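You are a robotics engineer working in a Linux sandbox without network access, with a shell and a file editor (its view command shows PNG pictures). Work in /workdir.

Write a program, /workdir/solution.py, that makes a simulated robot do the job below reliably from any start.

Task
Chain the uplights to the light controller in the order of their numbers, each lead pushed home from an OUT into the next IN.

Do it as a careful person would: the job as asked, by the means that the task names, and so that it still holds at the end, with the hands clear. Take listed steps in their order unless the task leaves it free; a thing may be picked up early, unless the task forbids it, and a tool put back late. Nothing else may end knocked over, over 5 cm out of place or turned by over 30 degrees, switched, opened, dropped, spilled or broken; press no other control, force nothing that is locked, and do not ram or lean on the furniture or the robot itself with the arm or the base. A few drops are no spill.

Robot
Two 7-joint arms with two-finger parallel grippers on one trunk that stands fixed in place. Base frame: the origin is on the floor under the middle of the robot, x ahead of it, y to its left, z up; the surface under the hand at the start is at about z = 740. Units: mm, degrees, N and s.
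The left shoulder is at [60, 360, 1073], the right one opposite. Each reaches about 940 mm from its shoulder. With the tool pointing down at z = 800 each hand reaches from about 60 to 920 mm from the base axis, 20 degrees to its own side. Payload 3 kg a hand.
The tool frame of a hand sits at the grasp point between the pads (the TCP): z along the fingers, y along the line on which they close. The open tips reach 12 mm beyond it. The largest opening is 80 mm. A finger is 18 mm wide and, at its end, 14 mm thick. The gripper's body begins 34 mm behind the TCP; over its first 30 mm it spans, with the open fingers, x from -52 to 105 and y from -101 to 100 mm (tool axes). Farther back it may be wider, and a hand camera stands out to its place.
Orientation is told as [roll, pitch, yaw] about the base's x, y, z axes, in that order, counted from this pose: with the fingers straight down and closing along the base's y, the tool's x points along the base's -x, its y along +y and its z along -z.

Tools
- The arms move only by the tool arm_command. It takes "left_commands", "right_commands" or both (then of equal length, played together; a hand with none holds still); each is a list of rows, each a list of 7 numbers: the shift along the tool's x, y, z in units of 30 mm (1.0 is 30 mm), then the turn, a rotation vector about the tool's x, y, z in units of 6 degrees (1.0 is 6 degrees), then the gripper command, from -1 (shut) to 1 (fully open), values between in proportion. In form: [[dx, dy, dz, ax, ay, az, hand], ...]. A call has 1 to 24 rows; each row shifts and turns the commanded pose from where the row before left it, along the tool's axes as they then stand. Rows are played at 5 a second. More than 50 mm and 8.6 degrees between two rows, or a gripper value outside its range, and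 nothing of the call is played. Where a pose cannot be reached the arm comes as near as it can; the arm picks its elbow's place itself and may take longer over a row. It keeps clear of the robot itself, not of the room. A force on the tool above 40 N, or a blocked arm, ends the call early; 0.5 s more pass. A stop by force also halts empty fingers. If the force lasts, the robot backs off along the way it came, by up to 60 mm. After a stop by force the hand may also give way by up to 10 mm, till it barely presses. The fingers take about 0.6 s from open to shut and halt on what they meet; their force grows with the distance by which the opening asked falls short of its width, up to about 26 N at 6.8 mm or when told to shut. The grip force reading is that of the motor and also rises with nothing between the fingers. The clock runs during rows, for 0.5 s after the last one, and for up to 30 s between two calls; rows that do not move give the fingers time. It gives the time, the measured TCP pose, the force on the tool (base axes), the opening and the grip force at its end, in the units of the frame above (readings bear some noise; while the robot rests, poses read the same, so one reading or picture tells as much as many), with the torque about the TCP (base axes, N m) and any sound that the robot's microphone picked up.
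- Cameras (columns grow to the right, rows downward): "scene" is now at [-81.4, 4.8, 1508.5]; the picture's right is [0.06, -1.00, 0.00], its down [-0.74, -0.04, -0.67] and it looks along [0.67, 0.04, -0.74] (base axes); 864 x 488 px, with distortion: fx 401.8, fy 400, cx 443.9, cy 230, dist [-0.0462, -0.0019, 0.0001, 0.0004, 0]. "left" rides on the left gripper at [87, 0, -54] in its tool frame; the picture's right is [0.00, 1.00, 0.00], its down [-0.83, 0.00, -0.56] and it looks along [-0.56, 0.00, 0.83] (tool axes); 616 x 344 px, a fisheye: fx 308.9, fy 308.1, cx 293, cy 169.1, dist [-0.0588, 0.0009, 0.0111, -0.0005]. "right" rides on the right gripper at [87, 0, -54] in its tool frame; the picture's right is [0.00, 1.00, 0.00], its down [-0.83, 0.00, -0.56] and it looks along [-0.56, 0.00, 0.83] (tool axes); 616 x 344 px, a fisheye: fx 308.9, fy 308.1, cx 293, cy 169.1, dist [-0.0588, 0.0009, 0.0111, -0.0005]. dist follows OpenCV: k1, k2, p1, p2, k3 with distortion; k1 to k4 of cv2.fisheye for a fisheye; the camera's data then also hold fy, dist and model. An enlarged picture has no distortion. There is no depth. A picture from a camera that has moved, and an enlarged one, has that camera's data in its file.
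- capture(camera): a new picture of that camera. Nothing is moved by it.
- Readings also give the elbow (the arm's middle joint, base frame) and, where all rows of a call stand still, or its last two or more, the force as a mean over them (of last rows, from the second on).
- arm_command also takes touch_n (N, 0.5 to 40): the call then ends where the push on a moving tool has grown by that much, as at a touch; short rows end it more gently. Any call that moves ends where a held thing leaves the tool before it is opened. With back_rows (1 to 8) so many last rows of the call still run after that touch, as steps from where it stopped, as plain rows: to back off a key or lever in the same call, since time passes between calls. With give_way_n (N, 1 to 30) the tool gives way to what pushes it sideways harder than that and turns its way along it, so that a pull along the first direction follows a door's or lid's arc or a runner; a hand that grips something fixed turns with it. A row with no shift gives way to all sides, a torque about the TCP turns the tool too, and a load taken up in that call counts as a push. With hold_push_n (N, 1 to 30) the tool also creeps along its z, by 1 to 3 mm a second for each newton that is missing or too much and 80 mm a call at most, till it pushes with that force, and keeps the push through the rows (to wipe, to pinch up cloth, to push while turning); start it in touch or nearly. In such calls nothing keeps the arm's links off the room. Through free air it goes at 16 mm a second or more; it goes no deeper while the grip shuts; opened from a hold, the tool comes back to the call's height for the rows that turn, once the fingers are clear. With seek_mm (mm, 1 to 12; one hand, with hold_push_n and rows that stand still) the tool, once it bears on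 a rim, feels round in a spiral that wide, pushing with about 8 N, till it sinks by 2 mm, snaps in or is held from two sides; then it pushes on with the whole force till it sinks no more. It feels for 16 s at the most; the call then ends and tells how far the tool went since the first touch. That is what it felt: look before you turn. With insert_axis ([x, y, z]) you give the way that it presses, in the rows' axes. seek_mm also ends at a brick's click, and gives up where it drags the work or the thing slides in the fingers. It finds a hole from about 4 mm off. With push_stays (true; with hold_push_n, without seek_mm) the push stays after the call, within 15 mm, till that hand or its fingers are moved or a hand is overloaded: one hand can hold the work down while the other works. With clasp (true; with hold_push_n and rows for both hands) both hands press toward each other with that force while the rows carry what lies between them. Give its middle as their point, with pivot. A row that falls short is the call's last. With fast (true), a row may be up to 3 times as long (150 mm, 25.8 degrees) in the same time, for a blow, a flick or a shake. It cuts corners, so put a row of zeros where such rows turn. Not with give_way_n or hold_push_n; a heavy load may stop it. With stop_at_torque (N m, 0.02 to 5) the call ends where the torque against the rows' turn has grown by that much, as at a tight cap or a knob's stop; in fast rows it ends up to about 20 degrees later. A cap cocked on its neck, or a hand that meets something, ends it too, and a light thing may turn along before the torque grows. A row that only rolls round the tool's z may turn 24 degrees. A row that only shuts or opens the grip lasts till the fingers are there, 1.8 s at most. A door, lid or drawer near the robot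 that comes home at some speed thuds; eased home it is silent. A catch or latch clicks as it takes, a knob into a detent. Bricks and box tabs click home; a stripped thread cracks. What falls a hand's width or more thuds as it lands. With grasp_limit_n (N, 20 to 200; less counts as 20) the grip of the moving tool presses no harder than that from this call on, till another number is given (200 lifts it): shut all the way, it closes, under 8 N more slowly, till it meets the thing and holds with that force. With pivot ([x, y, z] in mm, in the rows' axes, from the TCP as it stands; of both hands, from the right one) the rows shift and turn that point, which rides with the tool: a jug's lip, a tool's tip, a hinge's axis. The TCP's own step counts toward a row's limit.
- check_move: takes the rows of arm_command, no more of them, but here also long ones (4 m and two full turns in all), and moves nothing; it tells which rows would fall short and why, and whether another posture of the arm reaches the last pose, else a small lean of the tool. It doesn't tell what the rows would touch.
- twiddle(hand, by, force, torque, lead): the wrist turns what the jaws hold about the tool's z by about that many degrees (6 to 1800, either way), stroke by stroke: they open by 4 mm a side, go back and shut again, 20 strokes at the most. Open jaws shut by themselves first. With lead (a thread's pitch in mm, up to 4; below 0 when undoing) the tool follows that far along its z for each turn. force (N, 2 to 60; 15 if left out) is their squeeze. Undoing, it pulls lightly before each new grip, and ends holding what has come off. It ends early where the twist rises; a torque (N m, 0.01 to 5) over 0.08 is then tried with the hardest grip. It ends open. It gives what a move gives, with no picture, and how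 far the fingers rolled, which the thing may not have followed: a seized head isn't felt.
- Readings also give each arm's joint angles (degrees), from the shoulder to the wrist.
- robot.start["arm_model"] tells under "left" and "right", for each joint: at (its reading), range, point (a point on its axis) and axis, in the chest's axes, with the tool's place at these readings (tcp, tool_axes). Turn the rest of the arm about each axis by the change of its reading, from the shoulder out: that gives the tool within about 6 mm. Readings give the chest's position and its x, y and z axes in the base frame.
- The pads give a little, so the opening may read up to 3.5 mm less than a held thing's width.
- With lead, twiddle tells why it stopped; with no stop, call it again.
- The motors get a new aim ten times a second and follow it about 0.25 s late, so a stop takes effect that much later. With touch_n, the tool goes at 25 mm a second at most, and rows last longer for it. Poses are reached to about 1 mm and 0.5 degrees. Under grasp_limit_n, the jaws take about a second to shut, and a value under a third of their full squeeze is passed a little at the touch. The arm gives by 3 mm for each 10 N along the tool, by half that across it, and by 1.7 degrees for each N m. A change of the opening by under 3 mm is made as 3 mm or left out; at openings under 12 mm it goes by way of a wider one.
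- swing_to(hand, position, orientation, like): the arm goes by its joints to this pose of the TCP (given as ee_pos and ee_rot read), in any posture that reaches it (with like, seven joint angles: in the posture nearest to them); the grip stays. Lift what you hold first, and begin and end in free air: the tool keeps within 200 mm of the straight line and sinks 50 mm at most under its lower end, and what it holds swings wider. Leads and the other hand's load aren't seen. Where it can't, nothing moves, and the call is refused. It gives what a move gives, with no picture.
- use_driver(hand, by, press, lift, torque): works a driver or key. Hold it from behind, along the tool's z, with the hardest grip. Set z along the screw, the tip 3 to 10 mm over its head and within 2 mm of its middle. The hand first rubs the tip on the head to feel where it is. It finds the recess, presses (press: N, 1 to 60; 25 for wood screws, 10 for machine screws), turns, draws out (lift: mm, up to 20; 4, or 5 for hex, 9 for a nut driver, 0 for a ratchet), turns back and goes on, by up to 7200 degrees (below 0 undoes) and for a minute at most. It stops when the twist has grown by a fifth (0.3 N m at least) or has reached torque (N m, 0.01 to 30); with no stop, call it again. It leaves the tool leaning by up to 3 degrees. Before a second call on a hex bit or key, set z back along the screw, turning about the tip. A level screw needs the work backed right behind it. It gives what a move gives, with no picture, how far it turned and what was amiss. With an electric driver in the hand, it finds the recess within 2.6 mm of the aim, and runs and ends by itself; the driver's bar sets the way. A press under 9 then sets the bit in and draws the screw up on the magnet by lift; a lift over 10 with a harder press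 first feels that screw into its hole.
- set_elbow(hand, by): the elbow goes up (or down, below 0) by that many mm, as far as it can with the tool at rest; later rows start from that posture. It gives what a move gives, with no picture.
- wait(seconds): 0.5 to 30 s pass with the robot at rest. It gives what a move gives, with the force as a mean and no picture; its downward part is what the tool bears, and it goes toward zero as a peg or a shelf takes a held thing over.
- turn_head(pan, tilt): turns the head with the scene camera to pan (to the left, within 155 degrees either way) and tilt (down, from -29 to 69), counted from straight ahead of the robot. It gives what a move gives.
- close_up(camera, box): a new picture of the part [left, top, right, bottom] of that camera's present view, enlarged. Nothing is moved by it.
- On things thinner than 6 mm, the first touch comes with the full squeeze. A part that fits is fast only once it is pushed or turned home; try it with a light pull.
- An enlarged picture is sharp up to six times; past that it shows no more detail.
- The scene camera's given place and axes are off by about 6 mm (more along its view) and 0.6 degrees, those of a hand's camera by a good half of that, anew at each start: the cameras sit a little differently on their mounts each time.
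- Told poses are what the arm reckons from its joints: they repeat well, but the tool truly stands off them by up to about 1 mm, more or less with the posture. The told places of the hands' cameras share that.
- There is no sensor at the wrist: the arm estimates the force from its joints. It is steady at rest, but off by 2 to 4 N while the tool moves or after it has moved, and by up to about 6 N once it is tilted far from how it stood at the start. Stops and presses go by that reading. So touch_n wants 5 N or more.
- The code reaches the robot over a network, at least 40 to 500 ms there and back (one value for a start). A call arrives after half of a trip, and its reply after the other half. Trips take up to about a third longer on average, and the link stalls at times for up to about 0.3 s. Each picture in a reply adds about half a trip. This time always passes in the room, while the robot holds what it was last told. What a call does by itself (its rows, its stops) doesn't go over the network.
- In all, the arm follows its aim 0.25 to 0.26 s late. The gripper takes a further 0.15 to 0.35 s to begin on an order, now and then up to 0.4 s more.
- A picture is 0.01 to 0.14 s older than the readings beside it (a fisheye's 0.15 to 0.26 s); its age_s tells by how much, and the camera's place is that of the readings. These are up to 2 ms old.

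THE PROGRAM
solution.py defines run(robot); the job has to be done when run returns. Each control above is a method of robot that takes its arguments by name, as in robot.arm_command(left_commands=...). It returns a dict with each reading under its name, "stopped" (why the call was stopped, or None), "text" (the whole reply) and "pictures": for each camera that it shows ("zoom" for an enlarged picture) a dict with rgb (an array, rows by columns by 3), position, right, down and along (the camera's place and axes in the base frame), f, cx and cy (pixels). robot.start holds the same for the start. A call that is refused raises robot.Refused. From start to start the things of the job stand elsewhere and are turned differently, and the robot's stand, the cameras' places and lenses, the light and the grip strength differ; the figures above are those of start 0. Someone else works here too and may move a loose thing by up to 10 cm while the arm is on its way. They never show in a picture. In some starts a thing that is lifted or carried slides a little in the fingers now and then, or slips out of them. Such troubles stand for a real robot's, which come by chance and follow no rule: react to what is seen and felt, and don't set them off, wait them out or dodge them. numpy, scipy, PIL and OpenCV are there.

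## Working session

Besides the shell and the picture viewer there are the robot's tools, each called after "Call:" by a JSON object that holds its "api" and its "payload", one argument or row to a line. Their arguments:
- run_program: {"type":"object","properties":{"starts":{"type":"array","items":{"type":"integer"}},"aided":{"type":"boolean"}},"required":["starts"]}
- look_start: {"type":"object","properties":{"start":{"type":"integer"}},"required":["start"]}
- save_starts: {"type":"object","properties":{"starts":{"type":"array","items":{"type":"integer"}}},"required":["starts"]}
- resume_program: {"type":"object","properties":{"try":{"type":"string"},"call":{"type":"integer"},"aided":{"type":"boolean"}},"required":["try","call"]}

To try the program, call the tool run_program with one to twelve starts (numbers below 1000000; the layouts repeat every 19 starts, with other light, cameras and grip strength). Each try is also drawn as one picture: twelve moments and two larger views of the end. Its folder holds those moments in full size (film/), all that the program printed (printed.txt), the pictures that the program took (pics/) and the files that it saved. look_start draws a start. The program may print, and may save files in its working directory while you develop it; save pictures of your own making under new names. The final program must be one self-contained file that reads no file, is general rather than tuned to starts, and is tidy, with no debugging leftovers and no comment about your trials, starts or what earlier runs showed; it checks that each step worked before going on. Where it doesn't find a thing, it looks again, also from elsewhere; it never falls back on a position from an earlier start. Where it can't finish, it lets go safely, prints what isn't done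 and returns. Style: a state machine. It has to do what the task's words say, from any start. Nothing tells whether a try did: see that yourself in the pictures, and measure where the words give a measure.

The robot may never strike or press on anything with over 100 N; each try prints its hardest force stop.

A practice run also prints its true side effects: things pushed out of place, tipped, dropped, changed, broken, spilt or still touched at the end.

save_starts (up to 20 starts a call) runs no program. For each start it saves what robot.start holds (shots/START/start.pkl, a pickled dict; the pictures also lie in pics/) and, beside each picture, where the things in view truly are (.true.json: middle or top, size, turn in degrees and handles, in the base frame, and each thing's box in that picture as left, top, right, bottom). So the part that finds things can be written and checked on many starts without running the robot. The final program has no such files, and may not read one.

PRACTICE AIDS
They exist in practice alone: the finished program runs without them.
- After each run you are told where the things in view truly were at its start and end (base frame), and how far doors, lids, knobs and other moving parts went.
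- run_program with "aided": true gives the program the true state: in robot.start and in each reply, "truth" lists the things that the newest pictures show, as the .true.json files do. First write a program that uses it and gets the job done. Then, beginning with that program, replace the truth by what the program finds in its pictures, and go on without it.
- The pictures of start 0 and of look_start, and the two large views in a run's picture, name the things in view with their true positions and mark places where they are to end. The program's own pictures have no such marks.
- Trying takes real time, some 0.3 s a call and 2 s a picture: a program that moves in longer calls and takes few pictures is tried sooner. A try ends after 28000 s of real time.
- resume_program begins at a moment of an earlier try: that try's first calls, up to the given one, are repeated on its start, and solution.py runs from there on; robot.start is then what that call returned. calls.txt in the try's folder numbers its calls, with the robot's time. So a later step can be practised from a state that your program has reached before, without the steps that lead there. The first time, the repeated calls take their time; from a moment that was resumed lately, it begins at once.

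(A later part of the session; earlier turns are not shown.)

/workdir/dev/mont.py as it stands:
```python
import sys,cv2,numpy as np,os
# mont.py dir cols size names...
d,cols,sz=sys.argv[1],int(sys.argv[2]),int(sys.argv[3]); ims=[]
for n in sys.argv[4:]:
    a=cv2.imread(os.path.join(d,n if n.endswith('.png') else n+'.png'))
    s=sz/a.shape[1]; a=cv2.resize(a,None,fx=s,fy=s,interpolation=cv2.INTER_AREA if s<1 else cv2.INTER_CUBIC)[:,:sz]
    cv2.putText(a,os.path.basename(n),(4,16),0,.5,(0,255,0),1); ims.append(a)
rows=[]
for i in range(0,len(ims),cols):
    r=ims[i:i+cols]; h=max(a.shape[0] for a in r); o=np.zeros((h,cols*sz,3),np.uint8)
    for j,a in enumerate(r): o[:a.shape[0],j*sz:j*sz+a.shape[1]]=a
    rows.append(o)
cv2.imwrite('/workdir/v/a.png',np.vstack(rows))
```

```bash
cd /workdir && cut -c1-210 runs/017_start0/log.txt | head -150
```

```text
== survey #0 t 0.00
   view 1
   view 2
   locate_device controller [663.8 276.6 740.0] -0.55 share 0.88 moved [-1.2 -0.9  0.0] -0.55 score 1.91 
   locate_device uplight [ 626.1 -256.4  740.3] 5.05 share 1.00 moved [ 0.8 -2.4  0.3] -0.95 score 1.68 err [ -2.6 -14.9] yaw -0.9
   locate_device uplight [654.7 -85.6 740.3] -5.90 share 1.00 moved [ 1.9 -2.2  0.3] 0.10 score 1.67 
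   locate_device uplight [651.8  71.2 740.3] 6.28 share 1.00 moved [ 1.2 -0.1  0.3] -1.72 score 1.65 
   edge [365.2   6.4 740.2] -1.00 plugged []
   loose red [587.9 212.5 747.2] -22.50 0.97 err [ 8.6 -9.2  0.2] yaw 3.5 tilt 90
   loose red [682.4 400.0 747.2] -22.50 0.94 err [10.2 -9.1  0.2] yaw 3.5 tilt 90
   loose yellow [ 572.9 -207.3  747.2] 22.50 0.92 err [ -5.1 -10.8   0.2] yaw 1.5 tilt 90
   loose yellow [ 647.9 -403.8  747.2] 22.50 0.86 err [ -7.5 -11.5   0.2] yaw 1.5 tilt 90
   loose blue [598.4 -60.3 747.2] 22.50 0.94 err [ -1.5 -11.3   0.2] yaw -0.5 tilt 90
   loose blue [517.4 133.2 747.2] 22.50 0.94 err [ -0.3 -11.2   0.2] yaw -0.5 tilt 90
== calibrate #5 t 5.40
   view 3
   locate_device uplight [654.5  84.9 740.7] 6.72 share 0.88 moved [ 2.7 -1.6  0.7] 0.72 score 1.42 err [3.5 0.2] yaw -0.3
   view 4
   view 5
   view 6
   calibrate_hand [0.5, -1.26, 1.74, 0.09, 0.25, -0.08] [650.9  85.1 740.6] 6.92 0.97 err [-0.   0.6] yaw -0.1
   view 7
   locate_device uplight [ 631.8 -245.1  740.0] 5.62 share 0.88 moved [ 5.6 -2.7 -0.0] -0.38 score 1.16 err [ 3. -3.] yaw -0.4
   view 8
   view 9
   view 10
   calibrate_hand [3.08, 0.02, -0.48, -0.08, 0.13, -0.03] [ 629.2 -243.2  740.1] 5.77 0.95 err [ 0.4 -0.9] yaw -0.2
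   calibrate_head [-5.12, 7.25, 1.12, 0.42, -0.47, -0.44] 0.91
== survey #31 t 55.80
   view 11
   view 12
   locate_device controller [661.5 290.4 740.1] 0.10 share 0.87 moved [-1.0  0.4  0.1] 0.10 score 1.87 
   locate_device uplight [ 629.0 -242.8  740.3] 5.61 share 1.00 moved [ 1.2 -1.3  0.3] -0.39 score 1.62 err [ 0.2 -0.7] yaw -0.4
   locate_device uplight [656.0 -71.9 740.3] -5.37 share 1.00 moved [ 3.1 -0.9  0.3] 0.63 score 1.58 
   locate_device uplight [651.3  84.9 740.3] 6.91 share 1.00 moved [3.2 1.1 0.3] -1.09 score 1.51 
   edge [361.5  12.6 740.2] 0.50 plugged []
   loose red [586.3 224.6 747.2] -22.50 0.99 err [2.5 1.3 0.2] yaw 3.5 tilt 90
   loose red [677.8 413.6 747.2] -22.50 0.95 err [0.8 1.7 0.2] yaw 3.5 tilt 90
   loose yellow [ 575.8 -193.7  747.2] 22.50 0.97 err [2.8 0.6 0.2] yaw 1.5 tilt 90
   loose yellow [ 653.8 -390.2  747.2] 22.50 0.92 err [ 3.1 -1.2  0.2] yaw 1.5 tilt 90
   loose blue [517.3 145.3 747.2] 22.50 0.98 err [4.2 0.  0.2] yaw -0.5 tilt 90
   loose blue [599.8 -48.2 747.2] 22.50 0.97 err [ 4.5 -0.6  0.2] yaw -0.5 tilt 90
== plan #33 t 55.80
== inspect #33 t 55.80 left (0, 'OUT') red J [-1, -32, -14, 147, -8, 64, -10] op 80.00
   view 13
   fit_plug [677.0 412.8 747.2] -25.90 share 0.88 moved [-0.5 -1.1 -0.0] pitch -0.01 dyaw -3.40 err [0.2 1.  0.2] yaw 0.1 tilt 90 | prior err [0.8 1.7 0.2] yaw 3.5 tilt 90
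   best_grasp [654.6 423.6 747.2] -25.90 28.00 14.40 cost 0.00 gap 99.00 clear 13.80
== take #36 t 68.50 left (0, 'OUT') red J [5, 24, -10, 107, -2, 61, -27] op 80.00
== aim #44 t 80.00 left (0, 'OUT') red J [-18, 26, 15, 128, 74, 9, -104] op 13.70
   view 14
   fit_plug [574.7 315.5 810.0] -0.05 share 0.80 moved [-1.4  0.6 -1.7] pitch -3.72 dyaw 0.20 err [-0.1  0.5 -2.6] yaw -0.0 tilt 90 | prior err [ 1.1 -0.1 -1.3] yaw -0.3 tilt 90
   locate_device controller [661.3 291.6 739.3] 0.13 share 1.00 moved [-0.2  1.2 -0.7] 0.03 score 1.87 err [-0.7  1.8] yaw 0.1
== enter #47 t 83.80 left (0, 'OUT') red J [24, 24, -12, 127, 157, -3, -144] op 13.70
   roll_and_twist 0.00 12.00 clear 16.72
     #53 d 7.31 off [-0.9 -0.4] F [-1.2  0.6  1.9] op 13.70 err [-0.3  0.9 -1.1] yaw 0.1 tilt 91 | err [-0.7  1.8] yaw 0.1
== push #53 t 92.70 left (0, 'OUT') red J [44, 37, -23, 116, 138, -1, -110] op 13.70
     #54 d 9.18 off [-0.6 -1.0] F [0.6 1.7 1.6] op 13.70 err [-0.4  0.2 -0.7] yaw -0.2 tilt 91 | err [-0.7  1.8] yaw 0.1
     #55 d 10.96 off [-0.3 -1.2] F [2.4 5.6 1.5] op 13.80 err [-0.6  0.4 -0.8] yaw -0.0 tilt 91 | err [-0.7  1.8] yaw 0.1
     #56 d 12.38 off [-0.1 -0.6] F [ 6.3  1.3 -0.2] op 13.80 err [-0.2  0.7 -1.3] yaw 1.1 tilt 91 | err [-0.7  1.8] yaw 0.1
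     #57 d 14.66 off [ 0.0 -0.9] F [ 3.6  3.1 -0.2] op 13.80 err [ 0.1  0.9 -1.5] yaw 0.8 tilt 91 | err [-0.7  1.8] yaw 0.1
     #58 d 16.80 off [ 0.1 -0.5] F [4.0 5.9 1.3] op 13.80 err [ 0.2  0.9 -1.1] yaw 0.8 tilt 91 | err [-0.7  1.8] yaw 0.1
     #59 d 18.28 off [-0.2 -0.5] F [ 6.1  6.7 -2.3] op 13.80 err [ 0.7  0.6 -1.2] yaw 0.9 tilt 91 | err [-0.7  1.8] yaw 0.1
     #60 d 18.68 off [-0.1 -0.4] F [ 6.8  3.7 -1.0] op 13.80 err [ 1.1  0.7 -1. ] yaw 0.8 tilt 91 | err [-0.7  1.8] yaw 0.1
     #61 d 19.41 off [-0.4 -0.6] F [ 6.5  6.3 -0.5] op 13.80 err [ 0.8  0.5 -1.3] yaw 0.7 tilt 91 | err [-0.7  1.8] yaw 0.1
     #62 d 20.00 off [ 0.1 -0.6] F [ 9.9  7.6 -1.5] op 13.80 err [ 1.4  1.  -1.2] yaw 0.7 tilt 91 | err [-0.7  1.8] yaw 0.1
     #63 d 20.86 off [ 0.1 -0.7] F [10.7  7.0 -1.1] op 13.80 err [ 2.3  0.9 -1.3] yaw 0.9 tilt 91 | err [-0.7  1.8] yaw 0.1
     #64 d 21.50 off [ 0.5 -0.4] F [ 7.9 10.7 -0.4] op 13.80 err [ 1.9  1.3 -1. ] yaw 0.9 tilt 91 | err [-0.7  0.8] yaw 0.1
     #65 d 22.38 off [ 0.8 -0.6] F [10.1  8.0 -1.1] op 13.80 err [ 2.8  0.6 -1.2] yaw 0.6 tilt 90 | err [-0.7  0.8] yaw 0.1
     #66 d 22.90 off [ 1.3 -0.5] F [8.1 8.7 0.4] op 13.80 err [ 2.3  1.1 -1.1] yaw 0.7 tilt 90 | err [-0.7  0.8] yaw 0.1
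     #67 d 23.38 off [ 1.4 -0.3] F [10.1  9.0  0.3] op 13.80 err [ 2.8  1.3 -0.9] yaw 0.8 tilt 90 | err [-1.7  0.8] yaw 0.1
     #68 d 23.97 off [ 1.9 -0.2] F [ 8.2  9.6 -1.0] op 13.80 err [ 3.4  0.7 -0.8] yaw 0.7 tilt 90 | err [-1.7  0.8] yaw 1.1
     #69 d 24.94 off [ 2.2 -0.3] F [12.0  9.9 -2.5] op 13.80 err [ 3.3  1.  -0.8] yaw 0.9 tilt 90 | err [-1.7 -0.2] yaw 1.1
     #70 d 26.57 off [ 2.5 -0.1] F [ 7.3  9.9 -1.8] op 13.90 err [ 4.   1.3 -0.7] yaw 1.7 tilt 90 | err [-1.7 -0.2] yaw 1.1
     #71 d 27.67 off [ 2.6 -0.4] F [ 7.8  8.7 -1.3] op 13.70 err [ 4.1  1.5 -1. ] yaw 1.9 tilt 90 | err [-1.7 -0.2] yaw 1.1
     #72 d 29.09 off [ 2.8 -0.1] F [ 7.3  9.5 -2.5] op 13.80 err [ 4.5  0.6 -0.7] yaw 1.8 tilt 90 | err [-1.7 -0.2] yaw 1.1
     #73 d 30.33 off [ 3.1 -0.2] F [ 7.2  8.6 -2.0] op 13.80 err [ 4.7  0.9 -0.8] yaw 1.8 tilt 91 | err [-1.7 -0.2] yaw 1.1
     #74 d 31.52 off [ 3.1 -0.4] F [ 7.4 10.5 -2.6] op 13.70 err [ 3.9  1.  -1.1] yaw 1.6 tilt 91 | err [-1.7 -0.2] yaw 1.1
     #75 d 33.23 off [ 3.1 -0.1] F [ 6.4  8.9 -2.7] op 13.80 err [ 4.6  0.9 -0.7] yaw 1.8 tilt 91 | err [-1.7 -0.2] yaw 1.1
   ! arm_command #76 None snap
     #76 d 34.72 off [ 3.9 -0.4] F [ 5.8 10.1 -2.6] op 13.80 err [ 5.1  0.8 -1.1] yaw 1.4 tilt 91 | err [-1.7 -0.2] yaw 1.1
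== let_go #76 t 143.40 left (0, 'OUT') red J [32, 38, -14, 110, 137, -4, -115] op 13.80
== survey #79 t 148.60
   view 15
   view 16
   locate_device controller [663.1 294.1 740.1] -1.05 share 0.82 moved [-1.9  1.6  0.1] -1.05 score 1.39 
   locate_device uplight [655.9 -71.8 740.3] -5.37 share 1.00 moved [ 3.1 -0.8  0.3] 0.63 score 1.58 
   locate_device uplight [ 629.0 -242.7  740.3] 5.57 share 1.00 moved [ 3.7 -1.2  0.3] -0.43 score 1.52 err [ 0.2 -0.7] yaw -0.4
   locate_device uplight [651.3  84.9 740.3] 6.92 share 1.00 moved [3.2 1.1 0.3] -1.08 score 1.51 
   edge [361.8  13.6 740.2] 0.50 plugged [((0, 'OUT'), 'red', 0.84, -3.5)]
   loose red [578.2 231.5 747.2] 52.50 0.98 err [ 2.9  1.  -0.8] yaw 4.5 tilt 90
   loose yellow [ 575.8 -193.6  747.2] 22.50 0.97 err [2.8 0.7 0.2] yaw 1.5 tilt 90
   loose yellow [ 653.8 -390.1  747.2] 22.50 0.92 err [ 3.1 -1.1  0.2] yaw 1.5 tilt 90
   loose blue [599.8 -48.1 747.2] 22.50 0.97 err [ 4.4 -0.5  0.2] yaw -0.5 tilt 90
   loose blue [517.3 145.4 747.2] 22.50 0.97 err [ 4.2  0.1 -0.8] yaw -0.5 tilt 90
== plan #83 t 156.30
== inspect #83 t 156.30 left (1, 'IN') red J [-6, -31, -10, 148, -6, 63, -12] op 22.80
   view 17
   fit_plug [577.8 230.1 747.2] 48.78 share 1.00 moved [ 0.8 -0.7 -0.0] pitch -0.01 dyaw -3.72 err [ 1.5  1.1 -0.8] yaw 0.8 tilt 90 | prior err [ 0.8  1.3 -0.8] yaw 4.5 tilt 90
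   best_grasp [561.4 211.5 747.2] 48.78 28.00 14.40 cost 0.00 gap 47.74 clear 13.80
== take #86 t 166.80 left (1, 'IN') red J [3, 10, 11, 128, 12, 48, 58] op 22.80
== aim #94 t 178.20 left (1, 'IN') red J [75, 28, -50, 141, -24, 16, 101] op 13.90
   view 18
   fit_plug [572.3 -18.6 854.4] -4.97 share 0.86 moved [-3.3 -0.2  1.3] pitch 3.65 dyaw 0.29 err [-1.6 -0.2  0.1] yaw 0.0 tilt 94 | prior err [ 1.7  0.1 -0.9] yaw -0.3 tilt 94
   locate_device uplight [657.1 -71.1 738.9] -5.33 share 0.88 moved [ 1.1  0.7 -1.3] 0.03 score 1.58 err [1.3 1. ] yaw 0.7
== enter #97 t 182.00 left (1, 'IN') red J [64, 28, -28, 127, -32, 6, 68] op 13.90
   roll_and_twist 10.50 12.00 clear 11.92
     #99 d -5.30 off [-1.0  0.5] F [-1.6 -1.7  1.3] op 13.90 err [-1.3  0.5 -1.5] yaw -0.0 tilt 93 | err [1.3 1. ] yaw 0.7
     #100 d -5.41 off [ 0.3 -0.2] F [-0.4 -2.4  1.5] op 13.90 err [-1.3  0.8 -1.2] yaw 0.4 tilt 93 | err [1.3 1. ] yaw 0.7
     #101 d -4.71 off [0.0 0.5] F [ 0.1 -2.3  1.6] op 13.90 err [-1.6  0.5 -1.5] yaw -0.6 tilt 93 | err [1.3 1. ] yaw 0.7
     #102 d -4.50 off [ 0.1 -1.0] F [ 0.0 -0.5  1.6] op 13.90 err [-1.4  0.5 -1. ] yaw -0.1 tilt 93 | err [1.3 1. ] yaw 0.7
     #103 d 6.67 off [ 0.2 -0.3] F [ 1.7 -0.5  0.5] op 13.90 err [-1.3  0.6 -0.4] yaw -0.2 tilt 91 | err [1.3 1. ] yaw 0.7
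== push #103 t 190.10 left (1, 'IN') red J [56, 44, -20, 106, -25, 21, 58] op 13.90
     #104 d 8.66 off [ 0.1 -0.5] F [ 4.2 -0.3 -0.9] op 13.90 err [-1.3  0.3 -0.5] yaw -0.2 tilt 91 | err [1.3 1. ] yaw 0.7
     #105 d 11.66 off [ 0.2 -0.4] F [ 1.4 -1.7 -0.3] op 13.90 err [-1.3  0.1 -0.4] yaw 0.7 tilt 91 | err [1.3 1. ] yaw 0.7
     #106 d 13.59 off [ 0.2 -0.1] F [ 1.3  0.0 -1.1] op 13.90 err [-1.4  0.9 -0.1] yaw 0.7 tilt 91 | err [1.3 1. ] yaw 0.7
     #107 d 14.51 off [ 0.0 -0.3] F [ 1.7  0.3 -2.4] op 13.90 err [-1.5  0.7 -0.3] yaw -0.1 tilt 91 | err [1.3 1. ] yaw 0.7
     #108 d 15.13 off [-0.1 -0.4] F [ 9.7 -0.9 -5.0] op 13.90 err [-0.9  0.6 -0.5] yaw -0.3 tilt 91 | err [1.3 1. ] yaw 0.7
     #109 d 15.71 off [-0.1 -0.2] F [ 9.3 -1.1 -5.4] op 13.90 err [-1.3  0.5 -0.2] yaw -0.3 tilt 91 | err [1.3 1. ] yaw 0.7
     #110 d 16.04 off [-0.1 -0.3] F [10.4 -0.9 -5.8] op 13.90 err [-1.   0.5 -0.4] yaw -0.2 tilt 92 | err [1.3 1. ] yaw 0.7
     #111 d 16.25 off [-0.3 -0.4] F [ 7.2 -0.1 -6.4] op 13.90 err [-0.8  0.2 -0.4] yaw -0.0 tilt 92 | err [1.3 1. ] yaw 0.7
     #112 d 16.92 off [-0.2 -0.2] F [ 8.1 -1.3 -5.3] op 13.90 err [-1.1  0.2 -0.2] yaw -0.3 tilt 92 | err [1.3 1. ] yaw 0.7
     #113 d 17.62 off [-0.3 -0.6] F [12.9 -1.7 -7.2] op 13.90 err [-0.4  0.2 -0.6] yaw -0.2 tilt 91 | err [1.3 1. ] yaw 0.7
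     #114 d 18.14 off [-0.2 -0.6] F [ 8.3 -2.1 -7.2] op 13.90 err [ 0.1  0.3 -0.6] yaw -0.2 tilt 91 | err [1.3 1. ] yaw 0.7
     #115 d 18.74 off [-0.4 -0.3] F [12.5 -1.0 -7.3] op 14.00 err [ 0.7  0.  -0.3] yaw -0.1 tilt 91 | err [1.3 1. ] yaw 0.7
     #116 d 19.52 off [-0.4 -0.4] F [12.7 -2.8 -6.8] op 13.90 err [ 0.5 -0.1 -0.4] yaw -0.1 tilt 91 | err [1.3 1. ] yaw 0.7
     #117 d 20.61 off [-0.1 -0.2] F [ 9.1 -1.7 -6.8] op 13.90 err [ 0.6  0.1 -0.2] yaw -0.1 tilt 91 | err [1.3 1. ] yaw 0.7
     #118 d 21.86 off [-0.3 -0.3] F [ 6.3  0.6 -4.9] op 13.90 err [ 0.9 -0.1 -0.3] yaw -0.3 tilt 91 | err [1.3 1. ] yaw 0.7
     #119 d 23.17 off [-0.4 -0.1] F [ 8.3 -0.2 -5.3] op 13.90 err [ 1.2 -0.3 -0.1] yaw -0.3 tilt 91 | err [1.3 1. ] yaw 0.7
     #120 d 24.85 off [-0.1 -0.0] F [ 7.5  1.2 -5.1] op 13.90 err [ 1.8  0.9 -1. ] yaw -0.3 tilt 91 | err [1.3 1. ] yaw 0.7
     #121 d 25.90 off [0.1 0.3] F [ 6.8 -3.0 -4.9] op 13.90 err [ 1.9  0.1 -0.8] yaw 0.6 tilt 91 | err [1.3 1. ] yaw 0.7
     #122 d 27.43 off [0.7 0.5] F [ 9.8 -3.3 -5.4] op 13.90 err [ 1.4  0.5 -0.6] yaw 0.4 tilt 91 | err [0.3 1. ] yaw 0.7
     #123 d 28.58 off [-0.7  0.4] F [10.1 -1.8 -6.6] op 13.90 err [ 1.5 -0.  -0.8] yaw 0.6 tilt 91 | err [-0.7  1. ] yaw -0.3
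   ! arm_command #124 stopped in row 8 (left hand): the force on the tool passed its limit at 40 N (the readings are from after the stop); the commanded pose is now the measured one None
     #124 d 29.26 off [-0.5  0.4] F [ 4.5 -1.8 -2.9] op 13.90 err [ 1.2  0.  -0.7] yaw 0.6 tilt 91 | err [-1.7  1. ] yaw 0.7
== let_go #124 t 236.40 left (1, 'IN') red J [54, 45, -20, 105, -15, 14, 50] op 13.90
== survey #126 t 240.20
   view 19
   view 20
   locate_device controller [663.0 294.1 740.1] -1.05 share 0.83 moved [-2.0  1.6  0.1] -1.05 score 1.40 
   locate_device uplight [658.8 -72.4 740.3] -5.51 share 0.96 moved [ 0.9 -1.5  0.3] 0.49 score 1.63 
   locate_device uplight [ 628.8 -242.7  740.3] 5.60 share 1.00 moved [ 1.0 -1.2  0.3] -0.40 score 1.62 err [ 0.  -0.6] yaw -0.4
   locate_device uplight [651.2  84.9 740.3] 6.94 share 1.00 moved [ 3.3 -1.1  0.3] 0.94 score 1.52 
   edge [362.4  13.4 740.2] 0.50 plugged [((0, 'OUT'), 'red', 0.84, -3.5), ((1, 'IN'), 'red', 0.84, -2.5)]
   loose yellow [ 575.6 -193.6  747.2] 22.50 0.97 err [2.7 0.8 0.2] yaw 1.5 tilt 90
   loose yellow [ 653.6 -390.1  747.2] 22.50 0.91 err [ 3.  -1.   0.2] yaw 1.5 tilt 90
   loose blue [599.6 -48.1 747.2] 22.50 0.97 err [ 4.3 -0.5  0.2] yaw -0.5 tilt 90
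   loose blue [512.6 143.9 747.2] 22.50 0.87 err [-0.7  0.5 -0.8] yaw -0.5 tilt 90
== plan #130 t 246.00
== inspect #130 t 246.00 right (1, 'OUT') blue J [-10, -31, -6, 147, -4, 64, -14] op 80.00
   view 21
```

View /workdir/runs/017_start0/film.png

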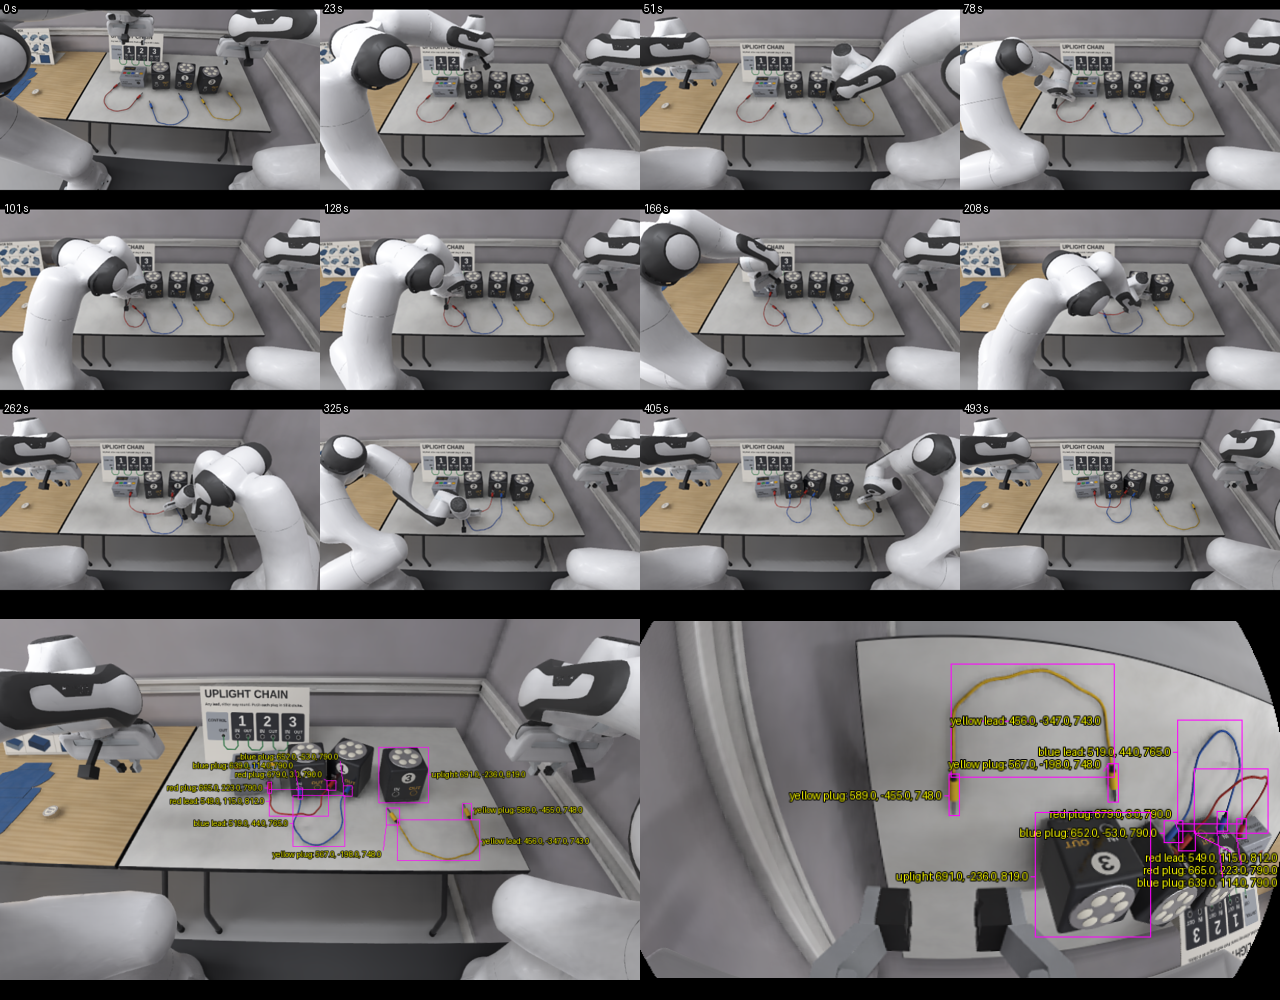

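```bash
cd /workdir && cut -c1-170 runs/017_start0/log.txt | tail -n +151 | grep -v "loose yellow\|view " | awk '!/^     #/ || NR%3==0' | head -120; tail -1 runs/017_start0/log.txt
```

```text
   fit_plug [596.6 -49.9 747.2] 23.23 share 0.90 moved [-1.5  0.3 -0.0] pitch -0.01 dyaw 0.73 err [ 0.8 -1.1  0.2] yaw 0.2 tilt 90 | prior err [ 2.4 -1.3  0.2] yaw -0.5 t
   best_grasp [573.8 -59.7 747.2] 23.23 28.00 14.40 cost 0.00 gap 13.46 clear 13.80
== take #133 t 256.80 right (1, 'OUT') blue J [14, 25, 18, 105, -6, 63, 12] op 80.00
== aim #139 t 266.50 right (1, 'OUT') blue J [56, 31, -33, 133, -54, -16, 64] op 13.70
   fit_plug [ 569.0 -109.0  851.9] -5.24 share 0.86 moved [-0.1 -0.2  0.2] pitch -0.48 dyaw 0.32 err [-0.9 -0.4 -1.1] yaw -0.2 tilt 90 | prior err [-0.8 -0.2 -1.4] yaw -0
   locate_device uplight [660.3 -72.4 739.0] -5.68 share 0.71 moved [ 1.5  0.0 -1.3] -0.17 score 1.63 err [ 1.5 -0.6] yaw 0.3
== enter #142 t 269.10 right (1, 'OUT') blue J [69, 23, -43, 139, -42, 1, 78] op 13.70
   roll_and_twist 0.00 12.00 clear 5.74
     #144 d -4.94 off [ 0.2 -0.4] F [-1.5  0.2 -1.3] op 13.70 err [-0.5  0.  -0.4] yaw 0.3 tilt 90 | err [ 1.5 -0.6] yaw 0.3
== push #145 t 275.10 right (1, 'OUT') blue J [54, 38, -31, 125, -37, -2, 76] op 13.70
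     #146 d 9.34 off [0.1 0.2] F [ 4.9 -1.3 -1.3] op 13.70 err [-0.2 -0.5 -0.8] yaw 0.4 tilt 90 | err [ 1.5 -0.6] yaw 0.3
     #149 d 15.74 off [-0.1  0.3] F [ 4.2 -1.9 -1.8] op 13.70 err [ 0.1 -0.3  0.3] yaw 0.5 tilt 91 | err [ 1.5 -0.6] yaw 0.3
     #152 d 18.24 off [0.3 0.7] F [ 7.4  0.2 -5.3] op 13.70 err [-0.4 -0.2 -0.3] yaw 0.4 tilt 91 | err [ 1.5 -0.6] yaw 0.3
     #155 d 24.55 off [-0.1  1.2] F [ 3.0 -1.6 -3.5] op 13.70 err [ 0.8 -0.   0.2] yaw 0.4 tilt 91 | err [ 1.5 -0.6] yaw 0.3
   ! arm_command #157 None snap
     #157 d 27.90 off [0.0 1.1] F [ 2.3  0.9 -1.4] op 13.70 err [ 0.2 -0.4  0.2] yaw 0.3 tilt 91 | err [ 1.5 -0.6] yaw 0.3
== let_go #157 t 301.60 right (1, 'OUT') blue J [50, 38, -28, 122, -31, -1, 68] op 13.70
== survey #159 t 305.40
   locate_device controller [662.9 294.1 740.1] -1.04 share 0.83 moved [-2.1  1.6  0.1] -1.04 score 1.40 
   locate_device uplight [ 628.8 -242.7  740.3] 5.60 share 1.00 moved [ 1.0 -1.2  0.3] -0.40 score 1.62 err [ 0.  -0.6] yaw -0.4
   locate_device uplight [658.9 -72.5 740.2] -5.46 share 0.91 moved [ 1.1 -1.5  0.2] 0.54 score 1.60 
   locate_device uplight [651.2  84.9 740.3] 6.94 share 1.00 moved [3.1 1.1 0.3] -1.06 score 1.52 
   edge [362.5  21.0 740.2] -1.00 plugged [((0, 'OUT'), 'red', 0.83, -3.5), ((1, 'IN'), 'red', 0.85, -2.0), ((1, 'OUT'), 'blue', 0.9, -2.5)]
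   loose blue [512.6 143.9 747.2] 22.50 0.86 err [-0.7  0.5 -0.8] yaw -0.5 tilt 90
== plan #163 t 310.90
== inspect #163 t 310.90 left (2, 'IN') blue J [-6, -32, -10, 148, -6, 63, -12] op 22.90
   fit_plug [515.1 146.0 747.2] 25.04 share 0.75 moved [ 3.0 -1.4 -0.0] pitch -0.00 dyaw -4.96 err [ 2.4  1.2 -0.8] yaw 2.0 tilt 90 | prior err [-0.5  1.8 -0.8] yaw 7.0 t
   best_grasp [492.6 135.5 747.2] 5.04 28.00 14.40 cost 2.00 gap 0.94 clear 13.80
== take #166 t 321.10 left (2, 'IN') blue J [9, 6, 16, 133, 10, 50, 41] op 22.90
== aim #172 t 332.10 left (2, 'IN') blue J [-46, 40, 70, 146, -108, 47, 116] op 13.60
   fit_plug [561.4 119.1 850.6] 6.93 share 0.71 moved [-0.3  0.7 -2.1] pitch -3.55 dyaw 0.07 err [-1.3  0.4 -2.1] yaw -0.1 tilt 90 | prior err [-1.1 -0.2 -0.3] yaw -0.1 t
   locate_device uplight [652.3  85.6 739.0] 6.96 share 0.64 moved [ 1.1  0.8 -1.3] 0.02 score 1.52 err [1.4 1.2] yaw -0.0
== enter #175 t 334.70 left (2, 'IN') blue J [-43, 41, 70, 136, -99, 47, 107] op 13.60
   roll_and_twist 0.00 12.00 clear 42.76
     #179 d -5.33 off [0.9 0.1] F [2.3 0.9 1.7] op 13.60 err [-1.5  0.4 -1.9] yaw 0.1 tilt 94 | err [1.4 1.2] yaw -0.0
== push #181 t 343.40 left (2, 'IN') blue J [-31, 53, 58, 123, -111, 49, 109] op 13.60
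     #184 d 13.98 off [-0.5  0.2] F [ 1.6 -4.3  1.3] op 13.60 err [-1.2  0.3 -0.7] yaw -0.2 tilt 90 | err [1.4 1.2] yaw -0.0
     #187 d 16.80 off [-0.9 -0.1] F [ 9.1 -1.9 -1.0] op 13.40 err [-1.4  0.2 -1.1] yaw -0.3 tilt 91 | err [1.4 1.2] yaw -0.0
     #190 d 18.88 off [-1.2  0.1] F [11.3 -5.8 -2.3] op 13.60 err [-0.3  0.1 -0.8] yaw -1.2 tilt 91 | err [1.4 1.2] yaw -0.0
     #193 d 23.07 off [-0.7  0.4] F [ 5.7 -4.5 -0.9] op 13.60 err [ 0.8 -0.1 -0.5] yaw -0.1 tilt 91 | err [1.4 1.2] yaw -0.0
     #196 d 26.27 off [-0.8  0.5] F [ 6.9 -3.0 -0.8] op 13.60 err [ 1.   0.2 -0.4] yaw -0.1 tilt 91 | err [1.4 1.2] yaw -0.0
   ! arm_command #198 None snap
     #198 d 28.75 off [-0.8  0.5] F [ 4.5 -1.0  0.7] op 13.60 err [ 1.5  0.5 -0.4] yaw -0.4 tilt 91 | err [1.4 1.2] yaw -0.0
== let_go #198 t 380.70 left (2, 'IN') blue J [-28, 51, 54, 119, -108, 44, 106] op 13.60
== survey #201 t 385.20
   locate_device controller [666.6 268.7 740.1] 8.97 share 0.82 moved [-1.9  0.8  0.1] -1.03 score 1.32 
   locate_device uplight [ 628.9 -242.8  740.3] 5.61 share 1.00 moved [ 1.1 -1.3  0.3] -0.39 score 1.62 err [ 0.1 -0.7] yaw -0.4
   locate_device uplight [651.4  84.8 740.3] 6.90 share 0.95 moved [3.3 1.0 0.3] -1.10 score 1.50 
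   locate_device uplight [674.0 -29.7 740.2] -27.83 share 0.90 moved [2.7 0.4 0.2] -1.83 score 1.45 
   edge [363.3  25.3 740.2] -1.00 plugged [((0, 'OUT'), 'red', 0.77, -1.5), ((1, 'IN'), 'red', 0.87, -0.5), ((1, 'OUT'), 'blue', 0.93, -1.5), ((2, 'IN'), 'blue', 0.87, -2
== plan #205 t 394.60
== inspect #205 t 394.60 right (2, 'OUT') yellow J [-6, -31, -10, 148, -6, 63, -12] op 22.70
   fit_plug [ 651.2 -391.2  747.2] 21.68 share 0.89 moved [-1.3 -0.5 -0.0] pitch -0.00 dyaw -0.82 err [ 0.4 -1.   0.2] yaw 0.7 tilt 90 | prior err [ 1.6 -0.6  0.2] yaw 1.
   best_grasp [ 628.1 -400.3  747.2] 21.68 28.00 14.40 cost 0.00 gap 99.00 clear 13.80
== take #208 t 401.70 right (2, 'OUT') yellow J [1, 19, -4, 112, -4, 59, -23] op 22.70
== lay_down #216 t 413.20 right (2, 'OUT') yellow J [-24, 25, 26, 131, 86, 0, -110] op 13.70
PRINT Setback in lay_down: there is no room for the yellow plug
== recover #216 t 413.20 right (2, 'OUT') yellow J [-24, 25, 26, 131, 86, 0, -110] op 13.70
== let_go #216 t 413.20 right (2, 'OUT') yellow J [-24, 25, 26, 131, 86, 0, -110] op 13.70
== survey #218 t 416.50
   locate_device controller [666.6 268.7 740.1] 8.97 share 0.83 moved [-1.9  0.8  0.1] -1.03 score 1.29 
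   locate_device uplight [ 628.9 -242.8  740.3] 5.61 share 1.00 moved [ 1.1 -1.3  0.3] -0.39 score 1.63 err [ 0.1 -0.7] yaw -0.4
   locate_device uplight [651.4  84.8 740.3] 6.90 share 0.95 moved [3.3 1.0 0.3] -1.10 score 1.51 
   locate_device uplight [674.0 -29.7 740.2] -27.84 share 0.90 moved [2.7 0.4 0.2] -1.84 score 1.46 
   edge [363.3  25.3 740.2] -1.00 plugged [((0, 'OUT'), 'red', 0.77, -1.5), ((1, 'IN'), 'red', 0.87, -0.5), ((1, 'OUT'), 'blue', 0.93, -1.5), ((2, 'IN'), 'blue', 0.87, -2
== plan #222 t 420.80
== inspect #222 t 420.80 right (2, 'OUT') yellow J [-6, -31, -10, 148, -6, 63, -12] op 22.70
   fit_plug [ 629.7 -399.1  747.2] 22.89 share 0.93 moved [ 0.1  0.1 -0.0] pitch -0.00 dyaw 0.39 err [-0.  -0.9 -0.8] yaw -0.1 tilt 90 | prior err [-0.1 -0.9 -0.8] yaw -0
   best_grasp [ 606.9 -408.7  747.2] 22.89 28.00 14.40 cost 0.00 gap 99.00 clear 13.80
== take #225 t 428.30 right (2, 'OUT') yellow J [1, 16, -5, 117, -4, 58, -24] op 22.70
== lay_down #233 t 439.60 right (2, 'OUT') yellow J [-13, 21, 12, 134, 93, 7, -117] op 13.70
PRINT Setback in lay_down: there is no room for the yellow plug
== recover #233 t 439.60 right (2, 'OUT') yellow J [-13, 21, 12, 134, 93, 7, -117] op 13.70
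== let_go #233 t 439.60 right (2, 'OUT') yellow J [-13, 21, 12, 134, 93, 7, -117] op 13.70
   ! arm_command #234 None thud
== survey #235 t 443.10
   locate_device controller [666.6 268.7 740.1] 8.96 share 0.82 moved [-2.0  0.8  0.1] -1.04 score 1.28 
   locate_device uplight [ 628.9 -242.8  740.3] 5.61 share 1.00 moved [ 1.1 -1.3  0.3] -0.39 score 1.63 err [ 0.1 -0.7] yaw -0.4
   locate_device uplight [651.4  84.8 740.3] 6.91 share 0.95 moved [3.3 1.0 0.3] -1.09 score 1.50 
   locate_device uplight [674.0 -29.7 740.2] -27.83 share 0.90 moved [2.7 0.4 0.2] -1.83 score 1.47 
   edge [363.3  25.3 740.2] -1.00 plugged [((0, 'OUT'), 'red', 0.77, -1.5), ((1, 'IN'), 'red', 0.86, -0.5), ((1, 'OUT'), 'blue', 0.93, -1.5), ((2, 'IN'), 'blue', 0.86, -2
== plan #238 t 445.60
== inspect #238 t 445.60 right (2, 'OUT') yellow J [-34, -32, 15, 148, 9, 64, -25] op 22.70
   fit_plug [ 615.3 -431.8  747.2] 10.12 share 0.86 moved [-2.0  0.2 -0.0] pitch -0.00 dyaw 2.62 err [ 0.2 -1.1 -0.8] yaw 0.1 tilt 90 | prior err [ 2.2 -1.  -0.8] yaw -2.
   best_grasp [ 590.9 -436.2  747.2] 10.12 28.00 14.40 cost 0.00 gap 99.00 clear 13.80
== take #241 t 453.70 right (2, 'OUT') yellow J [-31, 16, 25, 119, -13, 58, -13] op 22.70
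   ! arm_command #242 stopped in row 11 (right hand): the arm was blocked (forearm on something outside); the commanded pose is now the measured one None
PRINT Setback in take: the right arm didn't arrive: stopped in row 11 (right hand): the arm was blocked (forearm on something outside); the commanded pose is now the meas
== recover #242 t 458.40 right (2, 'OUT') yellow J [-55, 44, 52, 139, 50, -26, -82] op 25.70
== let_go #242 t 458.40 right (2, 'OUT') yellow J [-55, 44, 52, 139, 50, -26, -82] op 25.70
== survey #244 t 461.90
   locate_device controller [666.7 268.7 740.1] 8.97 share 0.82 moved [-1.9  0.8  0.1] -1.03 score 1.29 
   locate_device uplight [ 628.9 -242.8  740.3] 5.60 share 1.00 moved [ 1.1 -1.3  0.3] -0.40 score 1.63 err [ 0.1 -0.7] yaw -0.4
   locate_device uplight [651.4  84.8 740.3] 6.89 share 0.95 moved [3.3 1.0 0.3] -1.11 score 1.51 
   locate_device uplight [674.0 -29.7 740.2] -27.84 share 0.90 moved [2.7 0.4 0.2] -1.84 score 1.47 
   edge [363.3  25.3 740.2] -1.00 plugged [((0, 'OUT'), 'red', 0.77, -0.8), ((1, 'IN'), 'red', 0.87, -0.5), ((1, 'OUT'), 'blue', 0.93, -1.5), ((2, 'IN'), 'blue', 0.86, -2
== plan #248 t 466.60
== inspect #248 t 466.60 right (2, 'OUT') yellow J [-6, -31, -10, 148, -5, 63, -12] op 34.70
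   fit_plug [ 615.6 -431.6  747.2] 10.13 share 0.86 moved [-1.7  0.4 -0.0] pitch -0.00 dyaw 2.63 err [ 0.5 -1.  -0.8] yaw 0.1 tilt 90 | prior err [ 2.2 -1.  -0.8] yaw -2.
   best_grasp [ 591.1 -436.0  747.2] 10.13 28.00 14.40 cost 0.00 gap 99.00 clear 13.80
== take #251 t 474.60 right (2, 'OUT') yellow J [-1, 15, -6, 120, -4, 57, -20] op 34.70
== lay_down #259 t 486.00 right (2, 'OUT') yellow J [-7, 21, 5, 134, 108, 5, -120] op 13.70
PRINT Setback in lay_down: there is no room for the yellow plug
== recover #259 t 486.00 right (2, 'OUT') yellow J [-7, 21, 5, 134, 108, 5, -120] op 13.70
== let_go #259 t 486.00 right (2, 'OUT') yellow J [-7, 21, 5, 134, 108, 5, -120] op 13.70
== survey #261 t 489.90
== report #262 t 492.90 right (2, 'OUT') yellow J [-32, -31, 14, 147, 8, 64, -24] op 22.70
PRINT Not done: no plug is home in the OUT of uplight 2.
PRINT Not done: no plug is home in the IN of uplight 3.
real 1415.83
real 1415.83
```

```bash
cd /workdir && grep -n "view\|^==" runs/017_start0/log.txt | sed -n 28,62p | cut -c1-60 | tr '\n' ';'; cd runs/017_start0; for n in 14 18 20 25 26 27 28 29; do python3 -c "
import cv2; cv2.imwrite('/workdir/v/w$n.png',cv2.imread('v$n.jpg'))"; done; cd /workdir; python3 dev/mont.py v 4 460 w14 w18 w25 w26 w20 w27 w28
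```

```text
95:== plan #83 t 156.30;96:== inspect #83 t 156.30 left (1, 'IN') red J [-6, -31, -1;97:   view 17;100:== take #86 t 166.80 left (1, 'IN') red J [3, 10, 11, 12;101:== aim #94 t 178.20 left (1, 'IN') red J [75, 28, -50, 1;102:   view 18;105:== enter #97 t 182.00 left (1, 'IN') red J [64, 28, -28,;112:== push #103 t 190.10 left (1, 'IN') red J [56, 44, -20,;135:== let_go #124 t 236.40 left (1, 'IN') red J [54, 45, -2;136:== survey #126 t 240.20;137:   view 19;138:   view 20;148:== plan #130 t 246.00;149:== inspect #130 t 246.00 right (1, 'OUT') blue J [-10, -;150:   view 21;153:== take #133 t 256.80 right (1, 'OUT') blue J [14, 25, 1;154:== aim #139 t 266.50 right (1, 'OUT') blue J [56, 31, -3;155:   view 22;158:== enter #142 t 269.10 right (1, 'OUT') blue J [69, 23, ;162:== push #145 t 275.10 right (1, 'OUT') blue J [54, 38, -;176:== let_go #157 t 301.60 right (1, 'OUT') blue J [50, 38,;177:== survey #159 t 305.40;178:   view 23;179:   view 24;188:== plan #163 t 310.90;189:== inspect #163 t 310.90 left (2, 'IN') blue J [-6, -32,;190:   view 25;193:== take #166 t 321.10 left (2, 'IN') blue J [9, 6, 16, 1;194:== aim #172 t 332.10 left (2, 'IN') blue J [-46, 40, 70,;195:   view 26;198:== enter #175 t 334.70 left (2, 'IN') blue J [-43, 41, 7;205:== push #181 t 343.40 left (2, 'IN') blue J [-31, 53, 58;224:== let_go #198 t 380.70 left (2, 'IN') blue J [-28, 51, ;225:== survey #201 t 385.20;226:   view 27;
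```

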